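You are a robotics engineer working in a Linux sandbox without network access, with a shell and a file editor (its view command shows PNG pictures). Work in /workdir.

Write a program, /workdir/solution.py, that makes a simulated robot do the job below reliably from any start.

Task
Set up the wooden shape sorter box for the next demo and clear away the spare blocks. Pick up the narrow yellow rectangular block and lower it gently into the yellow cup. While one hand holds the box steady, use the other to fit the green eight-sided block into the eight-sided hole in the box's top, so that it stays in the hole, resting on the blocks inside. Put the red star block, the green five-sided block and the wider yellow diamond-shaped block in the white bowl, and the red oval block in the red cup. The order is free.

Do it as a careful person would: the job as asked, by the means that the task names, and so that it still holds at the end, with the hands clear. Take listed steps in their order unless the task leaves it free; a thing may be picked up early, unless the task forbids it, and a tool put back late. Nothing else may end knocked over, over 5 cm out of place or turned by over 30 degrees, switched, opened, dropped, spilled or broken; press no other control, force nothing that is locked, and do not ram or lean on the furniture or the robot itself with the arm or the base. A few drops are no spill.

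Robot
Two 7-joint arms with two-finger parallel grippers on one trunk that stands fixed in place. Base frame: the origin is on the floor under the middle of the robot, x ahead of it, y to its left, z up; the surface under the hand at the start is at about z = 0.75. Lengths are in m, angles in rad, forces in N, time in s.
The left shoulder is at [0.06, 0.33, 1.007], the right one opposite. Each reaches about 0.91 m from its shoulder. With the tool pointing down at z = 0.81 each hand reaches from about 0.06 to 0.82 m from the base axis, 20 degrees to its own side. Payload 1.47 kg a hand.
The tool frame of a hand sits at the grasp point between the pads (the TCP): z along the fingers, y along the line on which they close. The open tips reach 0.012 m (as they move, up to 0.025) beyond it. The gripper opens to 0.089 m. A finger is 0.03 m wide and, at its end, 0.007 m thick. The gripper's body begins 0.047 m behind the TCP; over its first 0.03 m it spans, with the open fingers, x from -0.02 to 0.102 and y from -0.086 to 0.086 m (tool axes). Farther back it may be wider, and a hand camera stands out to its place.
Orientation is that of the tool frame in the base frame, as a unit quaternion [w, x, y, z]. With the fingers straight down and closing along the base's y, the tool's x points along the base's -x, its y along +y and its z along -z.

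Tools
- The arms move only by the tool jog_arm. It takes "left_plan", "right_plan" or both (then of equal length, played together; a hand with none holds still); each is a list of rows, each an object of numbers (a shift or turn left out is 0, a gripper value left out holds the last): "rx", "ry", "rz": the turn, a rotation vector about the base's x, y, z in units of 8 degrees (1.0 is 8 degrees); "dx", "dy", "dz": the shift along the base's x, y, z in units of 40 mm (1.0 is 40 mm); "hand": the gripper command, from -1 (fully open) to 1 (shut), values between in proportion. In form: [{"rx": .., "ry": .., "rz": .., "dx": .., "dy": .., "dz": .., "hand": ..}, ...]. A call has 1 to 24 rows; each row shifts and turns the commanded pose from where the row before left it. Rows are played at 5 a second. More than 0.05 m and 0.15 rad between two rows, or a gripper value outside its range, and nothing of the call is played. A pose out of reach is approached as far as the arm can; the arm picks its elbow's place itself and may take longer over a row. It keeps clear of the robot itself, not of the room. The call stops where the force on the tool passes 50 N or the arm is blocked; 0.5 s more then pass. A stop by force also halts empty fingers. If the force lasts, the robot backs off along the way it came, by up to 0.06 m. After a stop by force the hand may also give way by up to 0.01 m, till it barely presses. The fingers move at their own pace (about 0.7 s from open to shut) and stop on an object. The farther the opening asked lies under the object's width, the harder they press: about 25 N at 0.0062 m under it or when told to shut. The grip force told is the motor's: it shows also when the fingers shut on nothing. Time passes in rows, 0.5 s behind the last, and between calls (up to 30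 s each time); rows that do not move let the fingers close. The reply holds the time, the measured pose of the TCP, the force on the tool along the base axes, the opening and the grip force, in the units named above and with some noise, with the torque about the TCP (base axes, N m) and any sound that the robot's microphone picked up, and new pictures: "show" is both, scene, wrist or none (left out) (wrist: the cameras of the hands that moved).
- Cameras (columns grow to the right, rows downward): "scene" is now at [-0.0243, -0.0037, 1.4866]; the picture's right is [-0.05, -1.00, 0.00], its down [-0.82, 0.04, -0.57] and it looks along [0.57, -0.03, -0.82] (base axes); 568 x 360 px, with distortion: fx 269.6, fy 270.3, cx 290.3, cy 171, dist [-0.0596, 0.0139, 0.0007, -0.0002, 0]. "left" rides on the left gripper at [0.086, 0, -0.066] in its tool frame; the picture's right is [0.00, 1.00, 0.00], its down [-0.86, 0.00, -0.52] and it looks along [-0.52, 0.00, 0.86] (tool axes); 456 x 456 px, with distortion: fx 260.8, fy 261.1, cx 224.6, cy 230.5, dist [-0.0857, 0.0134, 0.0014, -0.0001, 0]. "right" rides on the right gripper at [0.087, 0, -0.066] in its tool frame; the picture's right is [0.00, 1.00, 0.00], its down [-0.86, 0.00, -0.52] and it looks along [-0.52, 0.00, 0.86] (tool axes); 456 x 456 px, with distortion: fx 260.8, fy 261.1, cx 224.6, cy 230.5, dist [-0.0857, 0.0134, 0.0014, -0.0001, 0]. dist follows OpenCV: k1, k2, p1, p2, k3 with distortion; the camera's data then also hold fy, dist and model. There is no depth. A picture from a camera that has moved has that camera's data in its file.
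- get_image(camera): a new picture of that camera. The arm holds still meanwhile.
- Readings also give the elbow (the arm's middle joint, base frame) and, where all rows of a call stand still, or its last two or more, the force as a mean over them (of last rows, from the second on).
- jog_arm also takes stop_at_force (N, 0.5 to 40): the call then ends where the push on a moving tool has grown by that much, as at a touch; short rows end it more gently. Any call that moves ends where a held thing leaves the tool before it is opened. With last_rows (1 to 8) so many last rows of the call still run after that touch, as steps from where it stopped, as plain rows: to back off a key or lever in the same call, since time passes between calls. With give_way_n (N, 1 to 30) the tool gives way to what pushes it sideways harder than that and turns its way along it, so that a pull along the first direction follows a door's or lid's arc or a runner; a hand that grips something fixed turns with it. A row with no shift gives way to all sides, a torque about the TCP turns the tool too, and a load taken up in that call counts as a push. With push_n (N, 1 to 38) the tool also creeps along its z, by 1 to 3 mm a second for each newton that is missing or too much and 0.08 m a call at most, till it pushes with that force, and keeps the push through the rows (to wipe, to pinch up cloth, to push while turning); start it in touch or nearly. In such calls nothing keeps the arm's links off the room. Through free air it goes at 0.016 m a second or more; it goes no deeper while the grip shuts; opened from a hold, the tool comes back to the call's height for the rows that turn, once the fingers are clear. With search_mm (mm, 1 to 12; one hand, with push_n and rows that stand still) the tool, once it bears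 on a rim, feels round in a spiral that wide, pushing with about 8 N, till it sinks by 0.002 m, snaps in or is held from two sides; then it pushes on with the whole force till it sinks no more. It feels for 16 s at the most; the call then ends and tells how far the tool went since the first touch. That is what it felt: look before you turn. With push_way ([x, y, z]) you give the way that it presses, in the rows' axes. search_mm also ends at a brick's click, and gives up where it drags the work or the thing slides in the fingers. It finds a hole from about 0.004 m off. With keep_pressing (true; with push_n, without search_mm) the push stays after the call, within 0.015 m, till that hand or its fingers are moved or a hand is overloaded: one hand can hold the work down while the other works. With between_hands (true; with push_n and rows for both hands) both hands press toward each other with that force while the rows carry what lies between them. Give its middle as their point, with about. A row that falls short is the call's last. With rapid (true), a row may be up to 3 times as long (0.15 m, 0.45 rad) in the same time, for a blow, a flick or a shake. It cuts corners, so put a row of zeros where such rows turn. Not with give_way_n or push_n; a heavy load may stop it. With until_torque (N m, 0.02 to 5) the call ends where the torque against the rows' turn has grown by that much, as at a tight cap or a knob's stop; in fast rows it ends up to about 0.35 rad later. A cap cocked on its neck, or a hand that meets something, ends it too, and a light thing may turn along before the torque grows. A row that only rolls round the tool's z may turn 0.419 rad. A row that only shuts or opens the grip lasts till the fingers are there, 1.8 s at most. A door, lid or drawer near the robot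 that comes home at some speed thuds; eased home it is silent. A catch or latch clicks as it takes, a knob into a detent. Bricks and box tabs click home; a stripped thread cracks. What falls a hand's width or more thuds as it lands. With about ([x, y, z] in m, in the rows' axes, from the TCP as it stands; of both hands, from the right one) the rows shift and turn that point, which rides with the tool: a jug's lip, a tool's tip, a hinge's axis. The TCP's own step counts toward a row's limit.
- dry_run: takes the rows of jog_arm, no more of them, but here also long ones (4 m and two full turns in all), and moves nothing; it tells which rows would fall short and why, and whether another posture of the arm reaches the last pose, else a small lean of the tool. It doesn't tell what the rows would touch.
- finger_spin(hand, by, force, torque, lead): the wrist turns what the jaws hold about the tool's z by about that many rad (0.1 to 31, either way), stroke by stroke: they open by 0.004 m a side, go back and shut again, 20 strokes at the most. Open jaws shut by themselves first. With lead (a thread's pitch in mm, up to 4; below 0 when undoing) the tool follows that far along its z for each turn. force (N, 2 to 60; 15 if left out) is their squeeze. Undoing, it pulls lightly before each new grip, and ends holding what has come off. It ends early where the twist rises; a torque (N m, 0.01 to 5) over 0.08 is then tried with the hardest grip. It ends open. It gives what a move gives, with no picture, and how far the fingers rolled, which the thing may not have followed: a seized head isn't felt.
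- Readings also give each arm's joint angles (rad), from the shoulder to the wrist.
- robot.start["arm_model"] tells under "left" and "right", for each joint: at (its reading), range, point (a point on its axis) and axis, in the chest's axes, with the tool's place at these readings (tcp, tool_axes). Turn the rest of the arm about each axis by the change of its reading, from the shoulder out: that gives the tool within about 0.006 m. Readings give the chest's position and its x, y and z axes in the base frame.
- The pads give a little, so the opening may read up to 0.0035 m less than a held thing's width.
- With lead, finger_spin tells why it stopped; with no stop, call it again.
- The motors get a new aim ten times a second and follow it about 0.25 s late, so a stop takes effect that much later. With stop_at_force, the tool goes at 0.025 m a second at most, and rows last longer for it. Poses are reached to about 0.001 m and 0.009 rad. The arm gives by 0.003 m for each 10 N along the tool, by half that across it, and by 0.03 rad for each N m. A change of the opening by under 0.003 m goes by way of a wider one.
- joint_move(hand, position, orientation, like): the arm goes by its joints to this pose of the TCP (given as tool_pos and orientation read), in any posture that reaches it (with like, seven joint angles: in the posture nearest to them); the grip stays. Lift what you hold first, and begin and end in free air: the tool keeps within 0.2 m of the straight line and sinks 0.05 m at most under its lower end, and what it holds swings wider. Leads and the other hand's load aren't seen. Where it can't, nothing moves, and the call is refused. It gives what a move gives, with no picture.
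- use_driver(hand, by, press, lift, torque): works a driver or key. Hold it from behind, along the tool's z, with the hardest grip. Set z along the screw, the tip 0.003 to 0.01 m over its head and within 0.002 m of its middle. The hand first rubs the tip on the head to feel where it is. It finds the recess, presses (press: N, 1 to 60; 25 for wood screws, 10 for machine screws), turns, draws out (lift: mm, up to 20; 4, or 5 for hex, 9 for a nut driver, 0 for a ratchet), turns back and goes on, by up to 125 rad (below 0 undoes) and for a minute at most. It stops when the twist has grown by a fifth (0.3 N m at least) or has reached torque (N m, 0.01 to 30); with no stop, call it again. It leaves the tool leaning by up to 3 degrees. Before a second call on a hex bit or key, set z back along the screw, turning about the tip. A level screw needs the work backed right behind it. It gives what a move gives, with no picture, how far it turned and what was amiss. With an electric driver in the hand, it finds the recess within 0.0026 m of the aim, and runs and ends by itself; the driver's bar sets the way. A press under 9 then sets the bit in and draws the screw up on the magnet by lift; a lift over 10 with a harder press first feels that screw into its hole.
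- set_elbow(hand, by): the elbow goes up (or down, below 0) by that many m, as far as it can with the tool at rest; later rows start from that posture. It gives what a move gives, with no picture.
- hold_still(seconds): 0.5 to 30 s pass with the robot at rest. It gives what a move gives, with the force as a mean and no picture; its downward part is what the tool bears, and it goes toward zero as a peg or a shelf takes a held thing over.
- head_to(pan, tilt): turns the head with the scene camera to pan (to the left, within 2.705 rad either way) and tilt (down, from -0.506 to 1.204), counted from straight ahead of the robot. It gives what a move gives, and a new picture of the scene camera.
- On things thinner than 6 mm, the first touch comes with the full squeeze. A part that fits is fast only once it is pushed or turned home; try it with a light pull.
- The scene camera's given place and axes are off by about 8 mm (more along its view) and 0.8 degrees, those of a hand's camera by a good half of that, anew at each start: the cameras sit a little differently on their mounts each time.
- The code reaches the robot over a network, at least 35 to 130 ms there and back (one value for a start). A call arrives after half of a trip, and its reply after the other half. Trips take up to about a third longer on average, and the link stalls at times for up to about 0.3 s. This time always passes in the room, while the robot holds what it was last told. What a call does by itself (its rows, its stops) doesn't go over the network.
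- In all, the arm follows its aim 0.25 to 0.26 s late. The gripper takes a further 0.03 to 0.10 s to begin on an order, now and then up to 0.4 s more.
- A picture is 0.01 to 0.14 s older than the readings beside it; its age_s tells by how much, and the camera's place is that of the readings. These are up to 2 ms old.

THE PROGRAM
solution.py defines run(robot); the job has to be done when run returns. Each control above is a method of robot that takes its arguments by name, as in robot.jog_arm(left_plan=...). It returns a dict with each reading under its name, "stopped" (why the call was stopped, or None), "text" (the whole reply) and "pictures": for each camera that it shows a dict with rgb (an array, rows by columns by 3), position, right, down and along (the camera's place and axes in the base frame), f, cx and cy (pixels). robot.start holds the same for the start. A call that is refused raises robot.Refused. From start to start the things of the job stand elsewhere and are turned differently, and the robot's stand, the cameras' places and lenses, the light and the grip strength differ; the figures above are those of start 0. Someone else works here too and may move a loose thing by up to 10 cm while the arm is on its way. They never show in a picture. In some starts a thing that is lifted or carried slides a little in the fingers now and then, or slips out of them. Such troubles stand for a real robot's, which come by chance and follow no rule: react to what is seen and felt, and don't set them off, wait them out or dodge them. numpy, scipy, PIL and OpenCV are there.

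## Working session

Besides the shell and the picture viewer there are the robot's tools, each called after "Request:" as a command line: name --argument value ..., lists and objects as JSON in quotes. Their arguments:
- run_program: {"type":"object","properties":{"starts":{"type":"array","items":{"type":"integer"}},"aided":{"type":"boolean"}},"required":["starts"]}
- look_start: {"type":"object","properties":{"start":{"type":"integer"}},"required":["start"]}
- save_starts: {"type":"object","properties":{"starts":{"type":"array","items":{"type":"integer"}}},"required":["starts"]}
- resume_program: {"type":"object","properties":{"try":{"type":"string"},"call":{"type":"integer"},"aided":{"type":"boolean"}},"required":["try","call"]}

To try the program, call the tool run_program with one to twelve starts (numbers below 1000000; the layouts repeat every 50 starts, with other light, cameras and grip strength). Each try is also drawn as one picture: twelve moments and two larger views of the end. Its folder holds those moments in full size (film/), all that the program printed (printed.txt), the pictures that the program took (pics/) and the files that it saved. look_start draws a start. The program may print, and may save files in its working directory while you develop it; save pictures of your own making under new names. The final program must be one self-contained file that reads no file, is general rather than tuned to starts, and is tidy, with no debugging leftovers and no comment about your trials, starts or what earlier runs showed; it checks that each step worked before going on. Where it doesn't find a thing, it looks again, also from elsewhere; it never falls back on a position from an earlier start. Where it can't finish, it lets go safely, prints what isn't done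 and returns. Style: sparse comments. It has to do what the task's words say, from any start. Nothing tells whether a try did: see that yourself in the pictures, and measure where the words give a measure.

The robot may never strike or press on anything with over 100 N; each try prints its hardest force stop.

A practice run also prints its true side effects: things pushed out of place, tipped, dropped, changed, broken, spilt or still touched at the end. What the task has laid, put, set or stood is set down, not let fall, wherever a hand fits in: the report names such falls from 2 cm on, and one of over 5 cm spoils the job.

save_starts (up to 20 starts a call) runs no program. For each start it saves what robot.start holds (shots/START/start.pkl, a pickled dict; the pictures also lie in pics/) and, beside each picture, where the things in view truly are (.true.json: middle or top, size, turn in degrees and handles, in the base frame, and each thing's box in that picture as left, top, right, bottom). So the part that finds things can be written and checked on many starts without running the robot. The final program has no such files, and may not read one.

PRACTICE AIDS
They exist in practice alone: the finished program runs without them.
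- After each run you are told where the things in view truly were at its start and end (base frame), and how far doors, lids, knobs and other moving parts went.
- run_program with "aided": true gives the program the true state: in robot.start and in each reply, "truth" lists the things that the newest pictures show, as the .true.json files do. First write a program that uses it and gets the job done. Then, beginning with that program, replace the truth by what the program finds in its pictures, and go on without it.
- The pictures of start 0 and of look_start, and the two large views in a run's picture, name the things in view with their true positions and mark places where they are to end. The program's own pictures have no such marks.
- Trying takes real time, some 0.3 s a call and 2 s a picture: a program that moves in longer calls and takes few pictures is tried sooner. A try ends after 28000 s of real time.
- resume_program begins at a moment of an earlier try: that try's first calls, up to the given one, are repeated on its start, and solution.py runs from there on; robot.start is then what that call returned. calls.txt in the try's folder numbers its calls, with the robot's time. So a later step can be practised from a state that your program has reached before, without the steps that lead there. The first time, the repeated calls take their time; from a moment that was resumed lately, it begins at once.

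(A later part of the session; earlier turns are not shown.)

View /workdir/runs/031_start2016/film.png

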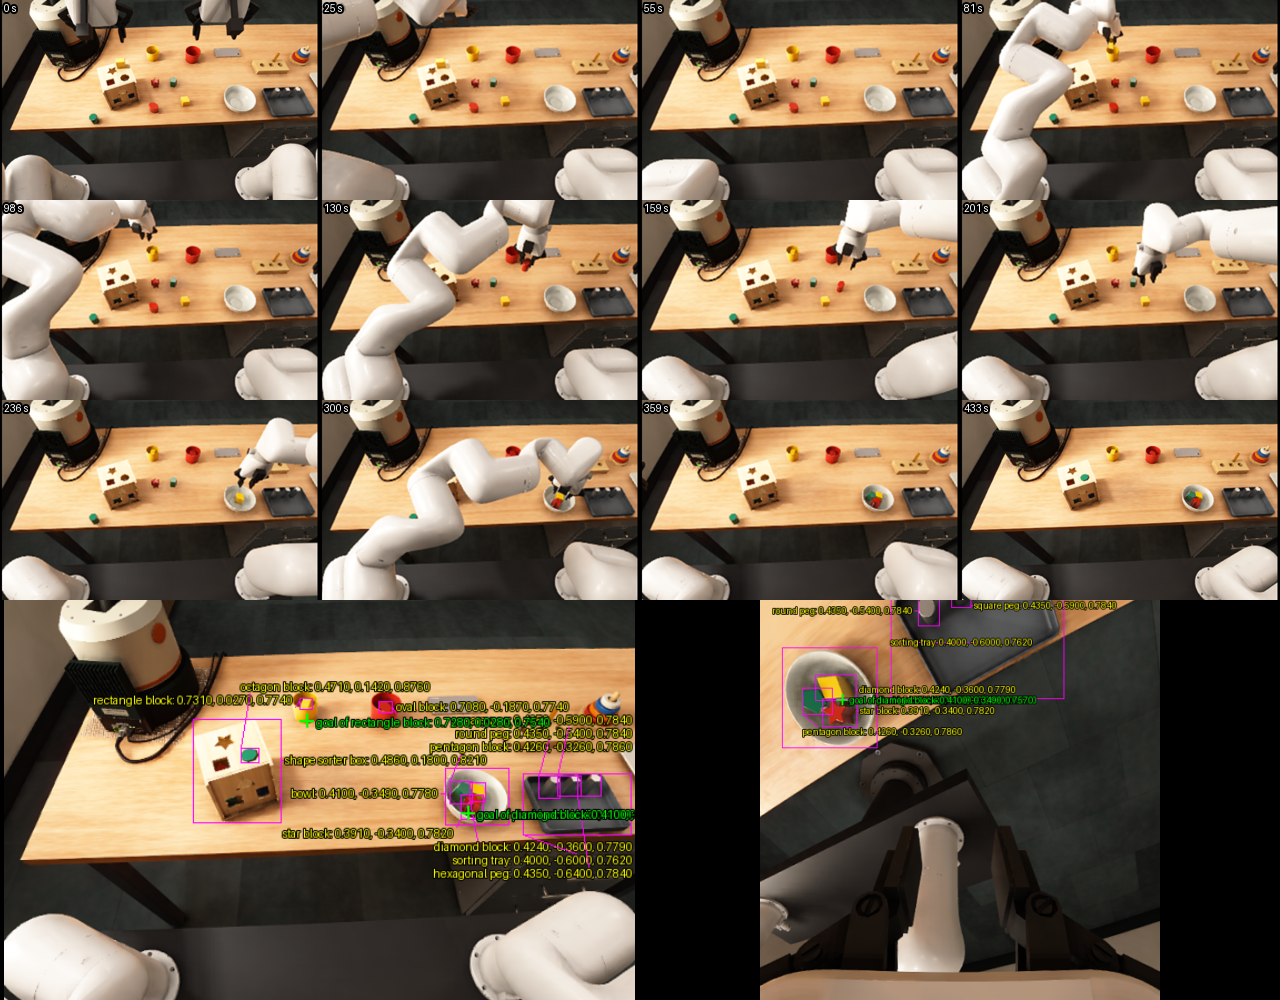

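Request:
run_program --starts '[2017,2018,2019,2020,2021,2022,2024,2025,2026,2027,2028,2029]'

```text
start 2017: the program ran to its end; ended at 383 s after 185 calls; force stops 0; side effects: none; picture: runs/032_start2017/film.png
truly, at the start (base frame, m): rectangle block middle [0.612, 0.179, 0.913], turned 48.0 degrees; shape sorter box middle [0.564, 0.162, 0.821], turned 64.0 degrees; octagon block middle [0.37, 0.284, 0.77], turned -120.0 degrees; octagon hole top [0.58, 0.123, 0.886], turned 64.0 degrees; star block middle [0.453, -0.101, 0.77], turned 145.0 degrees; bowl top [0.376, -0.347, 0.757], turned 8.0 degrees; pentagon block middle [0.615, -0.314, 0.77], turned -18.0 degrees; diamond block middle [0.528, -0.301, 0.77], turned 89.0 degrees; oval block middle [0.362, 0.036, 0.77], turned 106.0 degrees; bowl middle [0.376, -0.347, 0.778], turned 8.0 degrees; round power plug middle [0.668, 0.521, 0.771], turned -100.0 degrees; nesting cup middle [0.523, -0.003, 0.78], turned -59.0 degrees; network plug middle [0.672, 0.497, 0.776], turned -100.0 degrees; controller turret middle [0.834, 0.492, 0.944], turned to 0.0 degrees (shut 0.0, open -50.0)
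truly, at the end (base frame, m): rectangle block middle [0.523, -0.003, 0.774], turned 60.0 degrees; cup yellow top [0.523, -0.003, 0.754], turned -59.0 degrees; shape sorter box middle [0.564, 0.162, 0.821], turned 64.0 degrees; octagon block middle [0.579, 0.124, 0.876], turned -161.0 degrees; octagon hole top [0.58, 0.123, 0.886], turned 64.0 degrees; star block middle [0.358, -0.327, 0.781], turned -166.0 degrees; bowl top [0.374, -0.34, 0.757], turned 9.0 degrees; pentagon block middle [0.397, -0.321, 0.789], turned 68.0 degrees; diamond block middle [0.383, -0.352, 0.777], turned 35.0 degrees; oval block middle [0.722, -0.213, 0.774], turned 120.0 degrees; round peg middle [0.446, -0.54, 0.784], turned -90.0 degrees; square peg middle [0.446, -0.59, 0.784], turned -90.0 degrees; bowl middle [0.374, -0.34, 0.778], turned 9.0 degrees; sorting tray middle [0.411, -0.6, 0.762], turned -90.0 degrees; hexagonal peg middle [0.446, -0.64, 0.784], turned -90.0 degrees
truly, parts that move: controller turret turns from 0 (shut) to -50 (open) degrees: 0 at the start, 0 to 0 on the way, 0 at the end; sliding lid slides from 0 (shut) to 120 (open) mm: -0 at the start, -0 to -0 on the way, -0 at the end

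start 2018: the program ran to its end; ended at 467 s after 220 calls; force stops 0; side effects: none; picture: runs/032_start2018/film.png
truly, at the start (base frame, m): rectangle block middle [0.383, 0.059, 0.913], turned 153.0 degrees; cup yellow top [0.737, 0.075, 0.754], turned -172.0 degrees; shape sorter box middle [0.412, 0.018, 0.821], turned 169.0 degrees; octagon block middle [0.402, 0.17, 0.77], turned 131.0 degrees; octagon hole top [0.445, 0.043, 0.886], turned 169.0 degrees; star block middle [0.385, -0.109, 0.77], turned -111.0 degrees; bowl top [0.476, -0.279, 0.757], turned -90.0 degrees; pentagon block middle [0.658, -0.191, 0.77], turned 42.0 degrees; diamond block middle [0.4, -0.172, 0.77], turned 6.0 degrees; oval block middle [0.58, -0.261, 0.77], turned -11.0 degrees; cup red top [0.742, -0.077, 0.754], turned 32.0 degrees; clover block middle [0.446, 0.052, 0.839], turned -101.0 degrees; sliding lid middle [0.472, 0.005, 0.829], slid to -0.0 (shut 0.0, open 0.12); parallelogram block middle [0.392, 0.065, 0.779], turned 173.0 degrees; bowl middle [0.476, -0.279, 0.778], turned -90.0 degrees; triangle block middle [0.369, -0.017, 0.779], turned -157.0 degrees
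truly, at the end (base frame, m): rectangle block middle [0.74, 0.072, 0.774], turned -121.0 degrees; cup yellow top [0.739, 0.074, 0.754], turned -173.0 degrees; shape sorter box middle [0.412, 0.018, 0.821], turned 169.0 degrees; octagon block middle [0.445, 0.043, 0.876], turned 34.0 degrees; octagon hole top [0.445, 0.043, 0.886], turned 169.0 degrees; star block middle [0.463, -0.252, 0.783], turned 101.0 degrees; bowl top [0.468, -0.275, 0.757], turned -95.0 degrees; pentagon block middle [0.441, -0.286, 0.785], turned 135.0 degrees; diamond block middle [0.479, -0.286, 0.777], turned 23.0 degrees; oval block middle [0.741, -0.078, 0.774], turned 107.0 degrees; round peg middle [0.422, -0.59, 0.784], turned -90.0 degrees; square peg middle [0.422, -0.64, 0.784], turned -90.0 degrees; sorting tray middle [0.387, -0.65, 0.762], turned -90.0 degrees; hexagonal peg middle [0.422, -0.69, 0.784], turned -90.0 degrees; bowl middle [0.468, -0.275, 0.778], turned -95.0 degrees
truly, parts that move: sliding lid slides from 0 (shut) to 120 (open) mm: -0 at the start, -0 to -0 on the way, -0 at the end

start 2019: the program ran to its end; ended at 424 s after 214 calls; force stops 0; side effects: none; picture: runs/032_start2019/film.png
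truly, at the start (base frame, m): rectangle block middle [0.547, 0.217, 0.913], turned 105.0 degrees; shape sorter box middle [0.536, 0.168, 0.821], turned 121.0 degrees; octagon block middle [0.373, 0.251, 0.77], turned 111.0 degrees; octagon hole top [0.577, 0.16, 0.886], turned 121.0 degrees; star block middle [0.344, 0.118, 0.77], turned 55.0 degrees; bowl top [0.434, -0.304, 0.757], turned -114.0 degrees; pentagon block middle [0.371, -0.17, 0.77], turned 102.0 degrees; diamond block middle [0.603, -0.172, 0.77], turned -133.0 degrees; oval block middle [0.682, 0.133, 0.77], turned 116.0 degrees; cup red top [0.653, -0.326, 0.754], turned -56.0 degrees; sliding lid middle [0.567, 0.115, 0.829], slid to -0.0 (shut 0.0, open 0.12); clover block middle [0.584, 0.166, 0.839], turned -149.0 degrees; triangle block middle [0.481, 0.177, 0.779], turned 155.0 degrees; trapezoid block middle [0.519, 0.114, 0.779], turned -59.0 degrees; parallelogram block middle [0.558, 0.215, 0.779], turned 125.0 degrees
truly, at the end (base frame, m): rectangle block middle [0.587, -0.049, 0.774], turned 60.0 degrees; cup yellow top [0.589, -0.049, 0.754], turned 68.0 degrees; shape sorter box middle [0.536, 0.168, 0.821], turned 121.0 degrees; octagon block middle [0.576, 0.16, 0.876], turned 76.0 degrees; octagon hole top [0.577, 0.16, 0.886], turned 121.0 degrees; star block middle [0.457, -0.299, 0.782], turned -13.0 degrees; bowl top [0.435, -0.308, 0.757], turned -116.0 degrees; pentagon block middle [0.441, -0.335, 0.787], turned 7.0 degrees; diamond block middle [0.419, -0.306, 0.778], turned -120.0 degrees; oval block middle [0.651, -0.325, 0.774], turned 90.0 degrees; round peg middle [0.447, -0.49, 0.784], turned -90.0 degrees; square peg middle [0.447, -0.54, 0.784], turned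 -90.0 degrees; hexagonal peg middle [0.447, -0.59, 0.784], turned -90.0 degrees; sorting tray middle [0.412, -0.55, 0.762], turned -90.0 degrees; bowl middle [0.435, -0.308, 0.778], turned -116.0 degrees
truly, parts that move: sliding lid slides from 0 (shut) to 120 (open) mm: -0 at the start, -0 to -0 on the way, -0 at the end

start 2020: the program ran to its end; ended at 371 s after 181 calls; force stops 0; side effects: none; picture: runs/032_start2020/film.png
truly, at the start (base frame, m): rectangle block middle [0.6, -0.005, 0.913], turned -153.0 degrees; cup yellow top [0.594, -0.223, 0.754], turned -75.0 degrees; shape sorter box middle [0.651, -0.005, 0.821], turned -137.0 degrees; octagon block middle [0.437, 0.169, 0.77], turned -130.0 degrees; octagon hole top [0.65, 0.037, 0.886], turned -137.0 degrees; star block middle [0.412, -0.161, 0.77], turned 67.0 degrees; bowl top [0.489, -0.387, 0.757], turned 172.0 degrees; pentagon block middle [0.644, -0.449, 0.77], turned -79.0 degrees; diamond block middle [0.7, -0.293, 0.77], turned -120.0 degrees; oval block middle [0.43, -0.044, 0.77], turned 172.0 degrees; cup red top [0.702, -0.199, 0.754], turned -172.0 degrees; clover block middle [0.643, 0.042, 0.839], turned -47.0 degrees
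truly, at the end (base frame, m): rectangle block middle [0.596, -0.222, 0.774], turned 104.0 degrees; cup yellow top [0.594, -0.223, 0.754], turned -75.0 degrees; shape sorter box middle [0.651, -0.005, 0.821], turned -137.0 degrees; octagon block middle [0.65, 0.036, 0.876], turned -47.0 degrees; octagon hole top [0.65, 0.037, 0.886], turned -137.0 degrees; star block middle [0.486, -0.399, 0.78], turned -73.0 degrees; bowl top [0.487, -0.384, 0.757], turned 168.0 degrees; pentagon block middle [0.46, -0.374, 0.786], turned 170.0 degrees; diamond block middle [0.499, -0.371, 0.779], turned -17.0 degrees; oval block middle [0.703, -0.198, 0.774], turned 105.0 degrees; bowl middle [0.487, -0.384, 0.778], turned 168.0 degrees; round peg middle [0.535, -0.622, 0.784], turned -90.0 degrees; square peg middle [0.535, -0.672, 0.784], turned -90.0 degrees; sorting tray middle [0.5, -0.682, 0.762], turned -90.0 degrees
truly, parts that move: sliding lid slides from 0 (shut) to 120 (open) mm: -0 at the start, -0 to -0 on the way, -0 at the end

start 2021: the program ran to its end; ended at 433 s after 214 calls; force stops 0; side effects: none; picture: runs/032_start2021/film.png
truly, at the start (base frame, m): rectangle block middle [0.554, 0.15, 0.913], turned -138.0 degrees; cup yellow top [0.765, -0.131, 0.754], turned 64.0 degrees; shape sorter box middle [0.603, 0.163, 0.821], turned -122.0 degrees; octagon block middle [0.529, 0.312, 0.77], turned 26.0 degrees; octagon hole top [0.591, 0.203, 0.886], turned -122.0 degrees; star block middle [0.464, 0.015, 0.77], turned -110.0 degrees; bowl top [0.445, -0.24, 0.757], turned 88.0 degrees; pentagon block middle [0.635, -0.286, 0.77], turned 39.0 degrees; diamond block middle [0.448, -0.109, 0.77], turned 179.0 degrees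; oval block middle [0.415, 0.117, 0.77], turned 137.0 degrees; clover block middle [0.583, 0.206, 0.839], turned -32.0 degrees; bowl middle [0.445, -0.24, 0.778], turned 88.0 degrees; parallelogram block middle [0.551, 0.161, 0.779], turned -118.0 degrees; sliding lid middle [0.636, 0.214, 0.829], slid to -0.0 (shut 0.0, open 0.12); square block middle [0.583, 0.206, 0.774], turned -122.0 degrees
truly, at the end (base frame, m): rectangle block middle [0.766, -0.131, 0.774], turned -60.0 degrees; cup yellow top [0.765, -0.131, 0.754], turned 64.0 degrees; shape sorter box middle [0.603, 0.163, 0.821], turned -122.0 degrees; octagon block middle [0.591, 0.202, 0.876], turned -32.0 degrees; octagon hole top [0.591, 0.203, 0.886], turned -122.0 degrees; star block middle [0.454, -0.263, 0.781], turned -5.0 degrees; bowl top [0.45, -0.245, 0.757], turned 93.0 degrees; pentagon block middle [0.48, -0.231, 0.791], turned 58.0 degrees; diamond block middle [0.441, -0.231, 0.778], turned -176.0 degrees; oval block middle [0.588, -0.131, 0.774], turned -135.0 degrees; round peg middle [0.467, -0.49, 0.784], turned -90.0 degrees; square peg middle [0.467, -0.54, 0.784], turned -90.0 degrees; hexagonal peg middle [0.467, -0.59, 0.784], turned -90.0 degrees; sorting tray middle [0.432, -0.55, 0.762], turned -90.0 degrees; bowl middle [0.45, -0.245, 0.778], turned 93.0 degrees
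truly, parts that move: sliding lid slides from 0 (shut) to 120 (open) mm: -0 at the start, -0 to -0 on the way, -0 at the end

start 2022: the program ran to its end; ended at 365 s after 187 calls; force stops 0; side effects: none; picture: runs/032_start2022/film.png
truly, at the start (base frame, m): rectangle block middle [0.552, 0.081, 0.913], turned -57.0 degrees; cup yellow top [0.713, -0.061, 0.754], turned -90.0 degrees; shape sorter box middle [0.547, 0.132, 0.821], turned -41.0 degrees; octagon block middle [0.38, 0.087, 0.77], turned -59.0 degrees; octagon hole top [0.505, 0.126, 0.886], turned -41.0 degrees; star block middle [0.445, -0.169, 0.77], turned 35.0 degrees; bowl top [0.405, -0.385, 0.757], turned 20.0 degrees; pentagon block middle [0.46, -0.107, 0.77], turned -10.0 degrees; diamond block middle [0.549, -0.091, 0.77], turned -85.0 degrees; oval block middle [0.675, -0.225, 0.77], turned 109.0 degrees; cup red top [0.624, -0.373, 0.754], turned -88.0 degrees; clover block middle [0.501, 0.119, 0.839], turned 49.0 degrees; sliding lid middle [0.501, 0.172, 0.829], slid to -0.0 (shut 0.0, open 0.12); hexagon block middle [0.501, 0.119, 0.805], turned -41.0 degrees; square block middle [0.501, 0.119, 0.774], turned -41.0 degrees; parallelogram block middle [0.541, 0.081, 0.779], turned -37.0 degrees
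truly, at the end (base frame, m): rectangle block middle [0.714, -0.061, 0.774], turned -76.0 degrees; cup yellow top [0.713, -0.061, 0.754], turned -90.0 degrees; shape sorter box middle [0.547, 0.132, 0.821], turned -41.0 degrees; octagon block middle [0.506, 0.127, 0.876], turned -176.0 degrees; octagon hole top [0.505, 0.126, 0.886], turned -41.0 degrees; star block middle [0.379, -0.389, 0.784], turned 17.0 degrees; bowl top [0.401, -0.382, 0.757], turned 19.0 degrees; pentagon block middle [0.405, -0.354, 0.786], turned 6.0 degrees; diamond block middle [0.416, -0.388, 0.777], turned -131.0 degrees; oval block middle [0.627, -0.375, 0.774], turned 88.0 degrees; cup red top [0.624, -0.373, 0.754], turned -88.0 degrees; bowl middle [0.401, -0.382, 0.778], turned 19.0 degrees; round peg middle [0.485, -0.628, 0.784], turned -90.0 degrees; square peg middle [0.485, -0.678, 0.784], turned -90.0 degrees; sorting tray middle [0.45, -0.688, 0.762], turned -90.0 degrees; hexagonal peg middle [0.485, -0.728, 0.784], turned -90.0 degrees
truly, parts that move: sliding lid slides from 0 (shut) to 120 (open) mm: -0 at the start, -0 to -0 on the way, -0 at the end

start 2024: the program ran to its end; ended at 473 s after 238 calls; force stops 0; side effects: none; picture: runs/032_start2024/film.png
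truly, at the start (base frame, m): rectangle block middle [0.676, 0.201, 0.913], turned 106.0 degrees; cup yellow top [0.78, -0.121, 0.754], turned -81.0 degrees; shape sorter box middle [0.666, 0.151, 0.821], turned 122.0 degrees; octagon block middle [0.422, 0.151, 0.77], turned 89.0 degrees; octagon hole top [0.707, 0.144, 0.886], turned 122.0 degrees; star block middle [0.604, -0.115, 0.77], turned 4.0 degrees; bowl top [0.436, -0.337, 0.757], turned -96.0 degrees; pentagon block middle [0.607, -0.233, 0.77], turned 83.0 degrees; diamond block middle [0.451, -0.14, 0.77], turned -119.0 degrees; oval block middle [0.604, 0.005, 0.77], turned 74.0 degrees; cup red top [0.665, -0.447, 0.754], turned -53.0 degrees; bowl middle [0.436, -0.337, 0.778], turned -96.0 degrees
truly, at the end (base frame, m): rectangle block middle [0.783, -0.121, 0.774], turned 102.0 degrees; cup yellow top [0.78, -0.121, 0.754], turned -81.0 degrees; shape sorter box middle [0.666, 0.151, 0.821], turned 122.0 degrees; octagon block middle [0.706, 0.144, 0.876], turned 167.0 degrees; octagon hole top [0.707, 0.144, 0.886], turned 122.0 degrees; star block middle [0.422, -0.312, 0.781], turned -36.0 degrees; bowl top [0.426, -0.332, 0.757], turned -96.0 degrees; pentagon block middle [0.396, -0.341, 0.787], turned 83.0 degrees; diamond block middle [0.437, -0.344, 0.778], turned -155.0 degrees; oval block middle [0.665, -0.447, 0.774], turned 73.0 degrees; cup red top [0.665, -0.447, 0.754], turned -53.0 degrees; round peg middle [0.497, -0.54, 0.784], turned -90.0 degrees; square peg middle [0.497, -0.59, 0.784], turned -90.0 degrees; bowl middle [0.426, -0.332, 0.778], turned -96.0 degrees; sorting tray middle [0.462, -0.6, 0.762], turned -90.0 degrees; hexagonal peg middle [0.497, -0.64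, 0.784], turned -90.0 degrees
truly, parts that move: sliding lid slides from 0 (shut) to 120 (open) mm: -0 at the start, -0 to -0 on the way, -0 at the end

start 2025: the program ran to its end; ended at 378 s after 189 calls; force stops 0; side effects: none; picture: runs/032_start2025/film.png
truly, at the start (base frame, m): rectangle block middle [0.401, 0.044, 0.913], turned -142.0 degrees; cup yellow top [0.714, 0.076, 0.754], turned -130.0 degrees; shape sorter box middle [0.451, 0.053, 0.821], turned -126.0 degrees; octagon block middle [0.611, 0.108, 0.77], turned -15.0 degrees; octagon hole top [0.442, 0.094, 0.886], turned -126.0 degrees; star block middle [0.642, -0.063, 0.77], turned -142.0 degrees; bowl top [0.548, -0.41, 0.757], turned 1.0 degrees; pentagon block middle [0.798, -0.343, 0.77], turned 32.0 degrees; diamond block middle [0.479, -0.11, 0.77], turned -13.0 degrees; oval block middle [0.523, -0.282, 0.77], turned 98.0 degrees; cup red top [0.687, -0.301, 0.754], turned -141.0 degrees; clover block middle [0.434, 0.098, 0.839], turned -36.0 degrees; sliding lid middle [0.487, 0.102, 0.829], slid to -0.0 (shut 0.0, open 0.12); triangle block middle [0.464, -0.001, 0.779], turned -92.0 degrees; trapezoid block middle [0.507, 0.058, 0.779], turned 54.0 degrees
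truly, at the end (base frame, m): rectangle block middle [0.716, 0.075, 0.774], turned -105.0 degrees; cup yellow top [0.714, 0.075, 0.754], turned -130.0 degrees; shape sorter box middle [0.451, 0.053, 0.821], turned -126.0 degrees; octagon block middle [0.442, 0.093, 0.876], turned -36.0 degrees; octagon hole top [0.442, 0.094, 0.886], turned -126.0 degrees; star block middle [0.558, -0.425, 0.781], turned 146.0 degrees; bowl top [0.547, -0.409, 0.757], turned 0.0 degrees; pentagon block middle [0.515, -0.419, 0.789], turned 63.0 degrees; diamond block middle [0.54, -0.394, 0.778], turned 2.0 degrees; oval block middle [0.687, -0.301, 0.774], turned 89.0 degrees; round peg middle [0.535, -0.633, 0.784], turned -90.0 degrees; bowl middle [0.547, -0.409, 0.778], turned 0.0 degrees; square peg middle [0.535, -0.683, 0.784], turned -90.0 degrees
truly, parts that move: sliding lid slides from 0 (shut) to 120 (open) mm: -0 at the start, -0 to -0 on the way, -0 at the end

start 2026: the program ran to its end; ended at 397 s after 199 calls; force stops 0; side effects: none; picture: runs/032_start2026/film.png
truly, at the start (base frame, m): rectangle block middle [0.476, 0.073, 0.913], turned 69.0 degrees; cup yellow top [0.714, 0.018, 0.754], turned 11.0 degrees; shape sorter box middle [0.438, 0.039, 0.821], turned 85.0 degrees; octagon block middle [0.359, 0.163, 0.77], turned 175.0 degrees; octagon hole top [0.467, 0.009, 0.886], turned 85.0 degrees; star block middle [0.357, -0.173, 0.77], turned -58.0 degrees; bowl top [0.502, -0.323, 0.757], turned 137.0 degrees; pentagon block middle [0.356, -0.236, 0.77], turned 9.0 degrees; diamond block middle [0.572, -0.019, 0.77], turned 96.0 degrees; oval block middle [0.551, -0.099, 0.77], turned -67.0 degrees; cup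 red top [0.669, -0.191, 0.754], turned -36.0 degrees; sliding lid middle [0.433, -0.022, 0.829], slid to -0.0 (shut 0.0, open 0.12); clover block middle [0.476, 0.009, 0.839], turned 175.0 degrees; triangle block middle [0.399, 0.078, 0.779], turned 119.0 degrees; hexagon block middle [0.476, 0.009, 0.805], turned 85.0 degrees; trapezoid block middle [0.393, 0.005, 0.779], turned -95.0 degrees
truly, at the end (base frame, m): rectangle block middle [0.714, 0.016, 0.774], turned 45.0 degrees; cup yellow top [0.713, 0.017, 0.754], turned 11.0 degrees; shape sorter box middle [0.438, 0.039, 0.821], turned 85.0 degrees; octagon block middle [0.466, 0.009, 0.876], turned 85.0 degrees; octagon hole top [0.467, 0.009, 0.886], turned 85.0 degrees; star block middle [0.507, -0.348, 0.781], turned -168.0 degrees; bowl top [0.507, -0.328, 0.757], turned 140.0 degrees; pentagon block middle [0.54, -0.327, 0.788], turned -56.0 degrees; diamond block middle [0.505, -0.312, 0.778], turned 177.0 degrees; oval block middle [0.667, -0.19, 0.774], turned -91.0 degrees; cup red top [0.669, -0.191, 0.754], turned -36.0 degrees; round peg middle [0.485, -0.56, 0.784], turned -90.0 degrees; square peg middle [0.485, -0.61, 0.784], turned -90.0 degrees; sorting tray middle [0.45, -0.62, 0.762], turned -90.0 degrees; hexagonal peg middle [0.485, -0.66, 0.784], turned -90.0 degrees; bowl middle [0.507, -0.328, 0.778], turned 140.0 degrees
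truly, parts that move: sliding lid slides from 0 (shut) to 120 (open) mm: -0 at the start, -0 to -0 on the way, -0 at the end

start 2027: the program ran to its end; ended at 362 s after 180 calls; force stops 0; side effects: none; picture: runs/032_start2027/film.png
truly, at the start (base frame, m): rectangle block middle [0.484, 0.091, 0.913], turned -65.0 degrees; cup yellow top [0.676, 0.099, 0.754], turned 63.0 degrees; shape sorter box middle [0.487, 0.142, 0.821], turned -50.0 degrees; octagon block middle [0.289, 0.223, 0.77], turned 84.0 degrees; octagon hole top [0.445, 0.143, 0.886], turned -50.0 degrees; star block middle [0.34, -0.084, 0.77], turned -87.0 degrees; bowl top [0.461, -0.329, 0.757], turned 71.0 degrees; pentagon block middle [0.366, -0.159, 0.77], turned -141.0 degrees; diamond block middle [0.295, -0.418, 0.77], turned 55.0 degrees; oval block middle [0.628, 0.01, 0.77], turned 115.0 degrees; cup red top [0.652, -0.194, 0.754], turned 66.0 degrees; clover block middle [0.44, 0.136, 0.839], turned 40.0 degrees; sliding lid middle [0.448, 0.189, 0.829], slid to -0.0 (shut 0.0, open 0.12); hexagon block middle [0.44, 0.136, 0.805], turned -50.0 degrees; square block middle [0.44, 0.136, 0.774], turned -50.0 degrees; parallelogram block middle [0.474, 0.092, 0.779], turned -46.0 degrees
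truly, at the end (base frame, m): rectangle block middle [0.677, 0.099, 0.774], turned -91.0 degrees; cup yellow top [0.676, 0.099, 0.754], turned 63.0 degrees; shape sorter box middle [0.487, 0.142, 0.821], turned -50.0 degrees; octagon block middle [0.446, 0.143, 0.876], turned -4.0 degrees; octagon hole top [0.445, 0.143, 0.886], turned -50.0 degrees; star block middle [0.443, -0.312, 0.782], turned 175.0 degrees; bowl top [0.452, -0.329, 0.757], turned 66.0 degrees; pentagon block middle [0.427, -0.344, 0.787], turned -171.0 degrees; diamond block middle [0.464, -0.34, 0.778], turned 52.0 degrees; oval block middle [0.653, -0.194, 0.774], turned 105.0 degrees; round peg middle [0.373, -0.59, 0.784], turned -90.0 degrees; square peg middle [0.373, -0.64, 0.784], turned -90.0 degrees; hexagonal peg middle [0.373, -0.69, 0.784], turned -90.0 degrees; sorting tray middle [0.338, -0.65, 0.762], turned -90.0 degrees; bowl middle [0.452, -0.329, 0.778], turned 66.0 degrees; sliding lid middle [0.448, 0.189, 0.829], slid to -0.0 (shut 0.0, open 0.12)
truly, parts that move: sliding lid slides from 0 (shut) to 120 (open) mm: -0 at the start, -0 to -0 on the way, -0 at the end

start 2028: the program ran to its end; ended at 405 s after 189 calls; force stops 0; side effects: none; picture: runs/032_start2028/film.png
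truly, at the start (base frame, m): rectangle block middle [0.635, 0.143, 0.913], turned 44.0 degrees; shape sorter box middle [0.586, 0.128, 0.821], turned 60.0 degrees; octagon block middle [0.414, 0.19, 0.77], turned -44.0 degrees; octagon hole top [0.6, 0.088, 0.886], turned 60.0 degrees; star block middle [0.34, -0.027, 0.77], turned -100.0 degrees; bowl top [0.424, -0.166, 0.757], turned -7.0 degrees; pentagon block middle [0.748, -0.125, 0.77], turned 95.0 degrees; diamond block middle [0.369, 0.051, 0.77], turned -159.0 degrees; oval block middle [0.55, -0.07, 0.77], turned 50.0 degrees; cup red top [0.688, -0.388, 0.754], turned 149.0 degrees; bowl middle [0.424, -0.166, 0.778], turned -7.0 degrees
truly, at the end (base frame, m): rectangle block middle [0.568, -0.229, 0.774], turned 45.0 degrees; cup yellow top [0.568, -0.229, 0.754], turned 20.0 degrees; shape sorter box middle [0.586, 0.128, 0.821], turned 60.0 degrees; octagon block middle [0.6, 0.089, 0.876], turned -75.0 degrees; octagon hole top [0.6, 0.088, 0.886], turned 60.0 degrees; star block middle [0.423, -0.194, 0.782], turned 167.0 degrees; bowl top [0.43, -0.172, 0.757], turned -2.0 degrees; pentagon block middle [0.463, -0.179, 0.789], turned -77.0 degrees; diamond block middle [0.432, -0.157, 0.777], turned 165.0 degrees; oval block middle [0.689, -0.388, 0.774], turned 44.0 degrees; cup red top [0.688, -0.388, 0.754], turned 149.0 degrees; round peg middle [0.526, -0.54, 0.784], turned -90.0 degrees; square peg middle [0.526, -0.59, 0.784], turned -90.0 degrees; sorting tray middle [0.491, -0.6, 0.762], turned -90.0 degrees; hexagonal peg middle [0.526, -0.64, 0.784], turned -90.0 degrees
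truly, parts that move: sliding lid slides from 0 (shut) to 120 (open) mm: -0 at the start, -0 to -0 on the way, -0 at the end

start 2029: the program ran to its end; ended at 405 s after 194 calls; force stops 0; side effects: none; picture: runs/032_start2029/film.png
truly, at the start (base frame, m): rectangle block middle [0.476, 0.064, 0.913], turned -20.0 degrees; cup yellow top [0.687, 0.154, 0.754], turned 156.0 degrees; shape sorter box middle [0.442, 0.101, 0.821], turned -4.0 degrees; octagon block middle [0.357, 0.237, 0.77], turned 59.0 degrees; octagon hole top [0.412, 0.071, 0.886], turned -4.0 degrees; star block middle [0.291, -0.04, 0.77], turned 106.0 degrees; bowl top [0.459, -0.359, 0.757], turned 73.0 degrees; pentagon block middle [0.347, -0.218, 0.77], turned 56.0 degrees; diamond block middle [0.301, -0.311, 0.77], turned 137.0 degrees; oval block middle [0.491, -0.051, 0.77], turned 81.0 degrees; cup red top [0.604, -0.139, 0.754], turned 121.0 degrees; sliding lid middle [0.381, 0.105, 0.829], slid to -0.0 (shut 0.0, open 0.12); clover block middle [0.413, 0.063, 0.839], turned 86.0 degrees; hexagon block middle [0.413, 0.063, 0.805], turned -4.0 degrees; trapezoid block middle [0.408, 0.145, 0.779], turned 176.0 degrees; square block middle [0.413, 0.063, 0.774], turned -4.0 degrees
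truly, at the end (base frame, m): rectangle block middle [0.688, 0.154, 0.774], turned 60.0 degrees; cup yellow top [0.688, 0.155, 0.754], turned 157.0 degrees; shape sorter box middle [0.442, 0.101, 0.821], turned -4.0 degrees; octagon block middle [0.412, 0.072, 0.876], turned -94.0 degrees; octagon hole top [0.412, 0.071, 0.886], turned -4.0 degrees; star block middle [0.465, -0.382, 0.781], turned -88.0 degrees; bowl top [0.462, -0.364, 0.757], turned 72.0 degrees; pentagon block middle [0.493, -0.359, 0.787], turned 28.0 degrees; diamond block middle [0.455, -0.348, 0.778], turned 175.0 degrees; oval block middle [0.605, -0.139, 0.774], turned 105.0 degrees; cup red top [0.604, -0.139, 0.754], turned 121.0 degrees; round peg middle [0.435, -0.507, 0.784], turned -90.0 degrees; square peg middle [0.435, -0.557, 0.784], turned -90.0 degrees; hexagonal peg middle [0.435, -0.607, 0.784], turned -90.0 degrees; sorting tray middle [0.4, -0.567, 0.762], turned -90.0 degrees; bowl middle [0.462, -0.364, 0.778], turned 72.0 degrees
truly, parts that move: sliding lid slides from 0 (shut) to 120 (open) mm: -0 at the start, -0 to -0 on the way, -0 at the end
```

```bash
cd /workdir && for d in runs/032_*; do echo "== $d"; cat $d/printed.txt | head -10; done; cat dev/sum.sh
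```

```text
== runs/032_start2017
== runs/032_start2018
== runs/032_start2019
== runs/032_start2020
== runs/032_start2021
== runs/032_start2022
== runs/032_start2024
== runs/032_start2025
== runs/032_start2026
== runs/032_start2027
== runs/032_start2028
== runs/032_start2029
#!/bin/bash
# sum.sh prefix : the notable lines of each try
for d in /workdir/runs/$1_start*; do echo "# $(basename $d)"; grep -hE "GREMLIN|PRINT|LOST|NOT SEEN|push_home|in_goal.*octagon|STOP .*(50|blocked|left the)" $d/log.txt | cut -c1-125 | head -${2:-12}
grep -h slip_out $d/log.txt | awk '{printf "%s ", $6} END{print ""}'
python - $d/log.txt <<'P'
import re,sys
out=[]
for l in open(sys.argv[1]):
    m=re.search(r'\[(\d+) .*fit +(\d+) s([-\d.]+) moved \[(.*?)\] \[(.*?)\]',l)
    if m:
        a=[float(x) for x in m[4].split()]; b=[float(x) for x in m[5].split()]
        if max(map(abs,a))>3 or max(map(abs,b))>6 or float(m[3])<0.34: out.append(f'{m[1]}:s{m[3]} {a} {b}')
    m=re.search(r'\[(\d+) .*see (\d+) ([a-z ]+) \[.* sp(\d+) ERR \[(.*?)\]',l)
    if m and max(abs(float(x)) for x in m[5].split())>max(3,int(m[4])): out.append(f'see{m[2]} {m[3]} sp{m[4]} {m[5]}')
if out: print('  ',' | '.join(out[:8]))
P
done
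```

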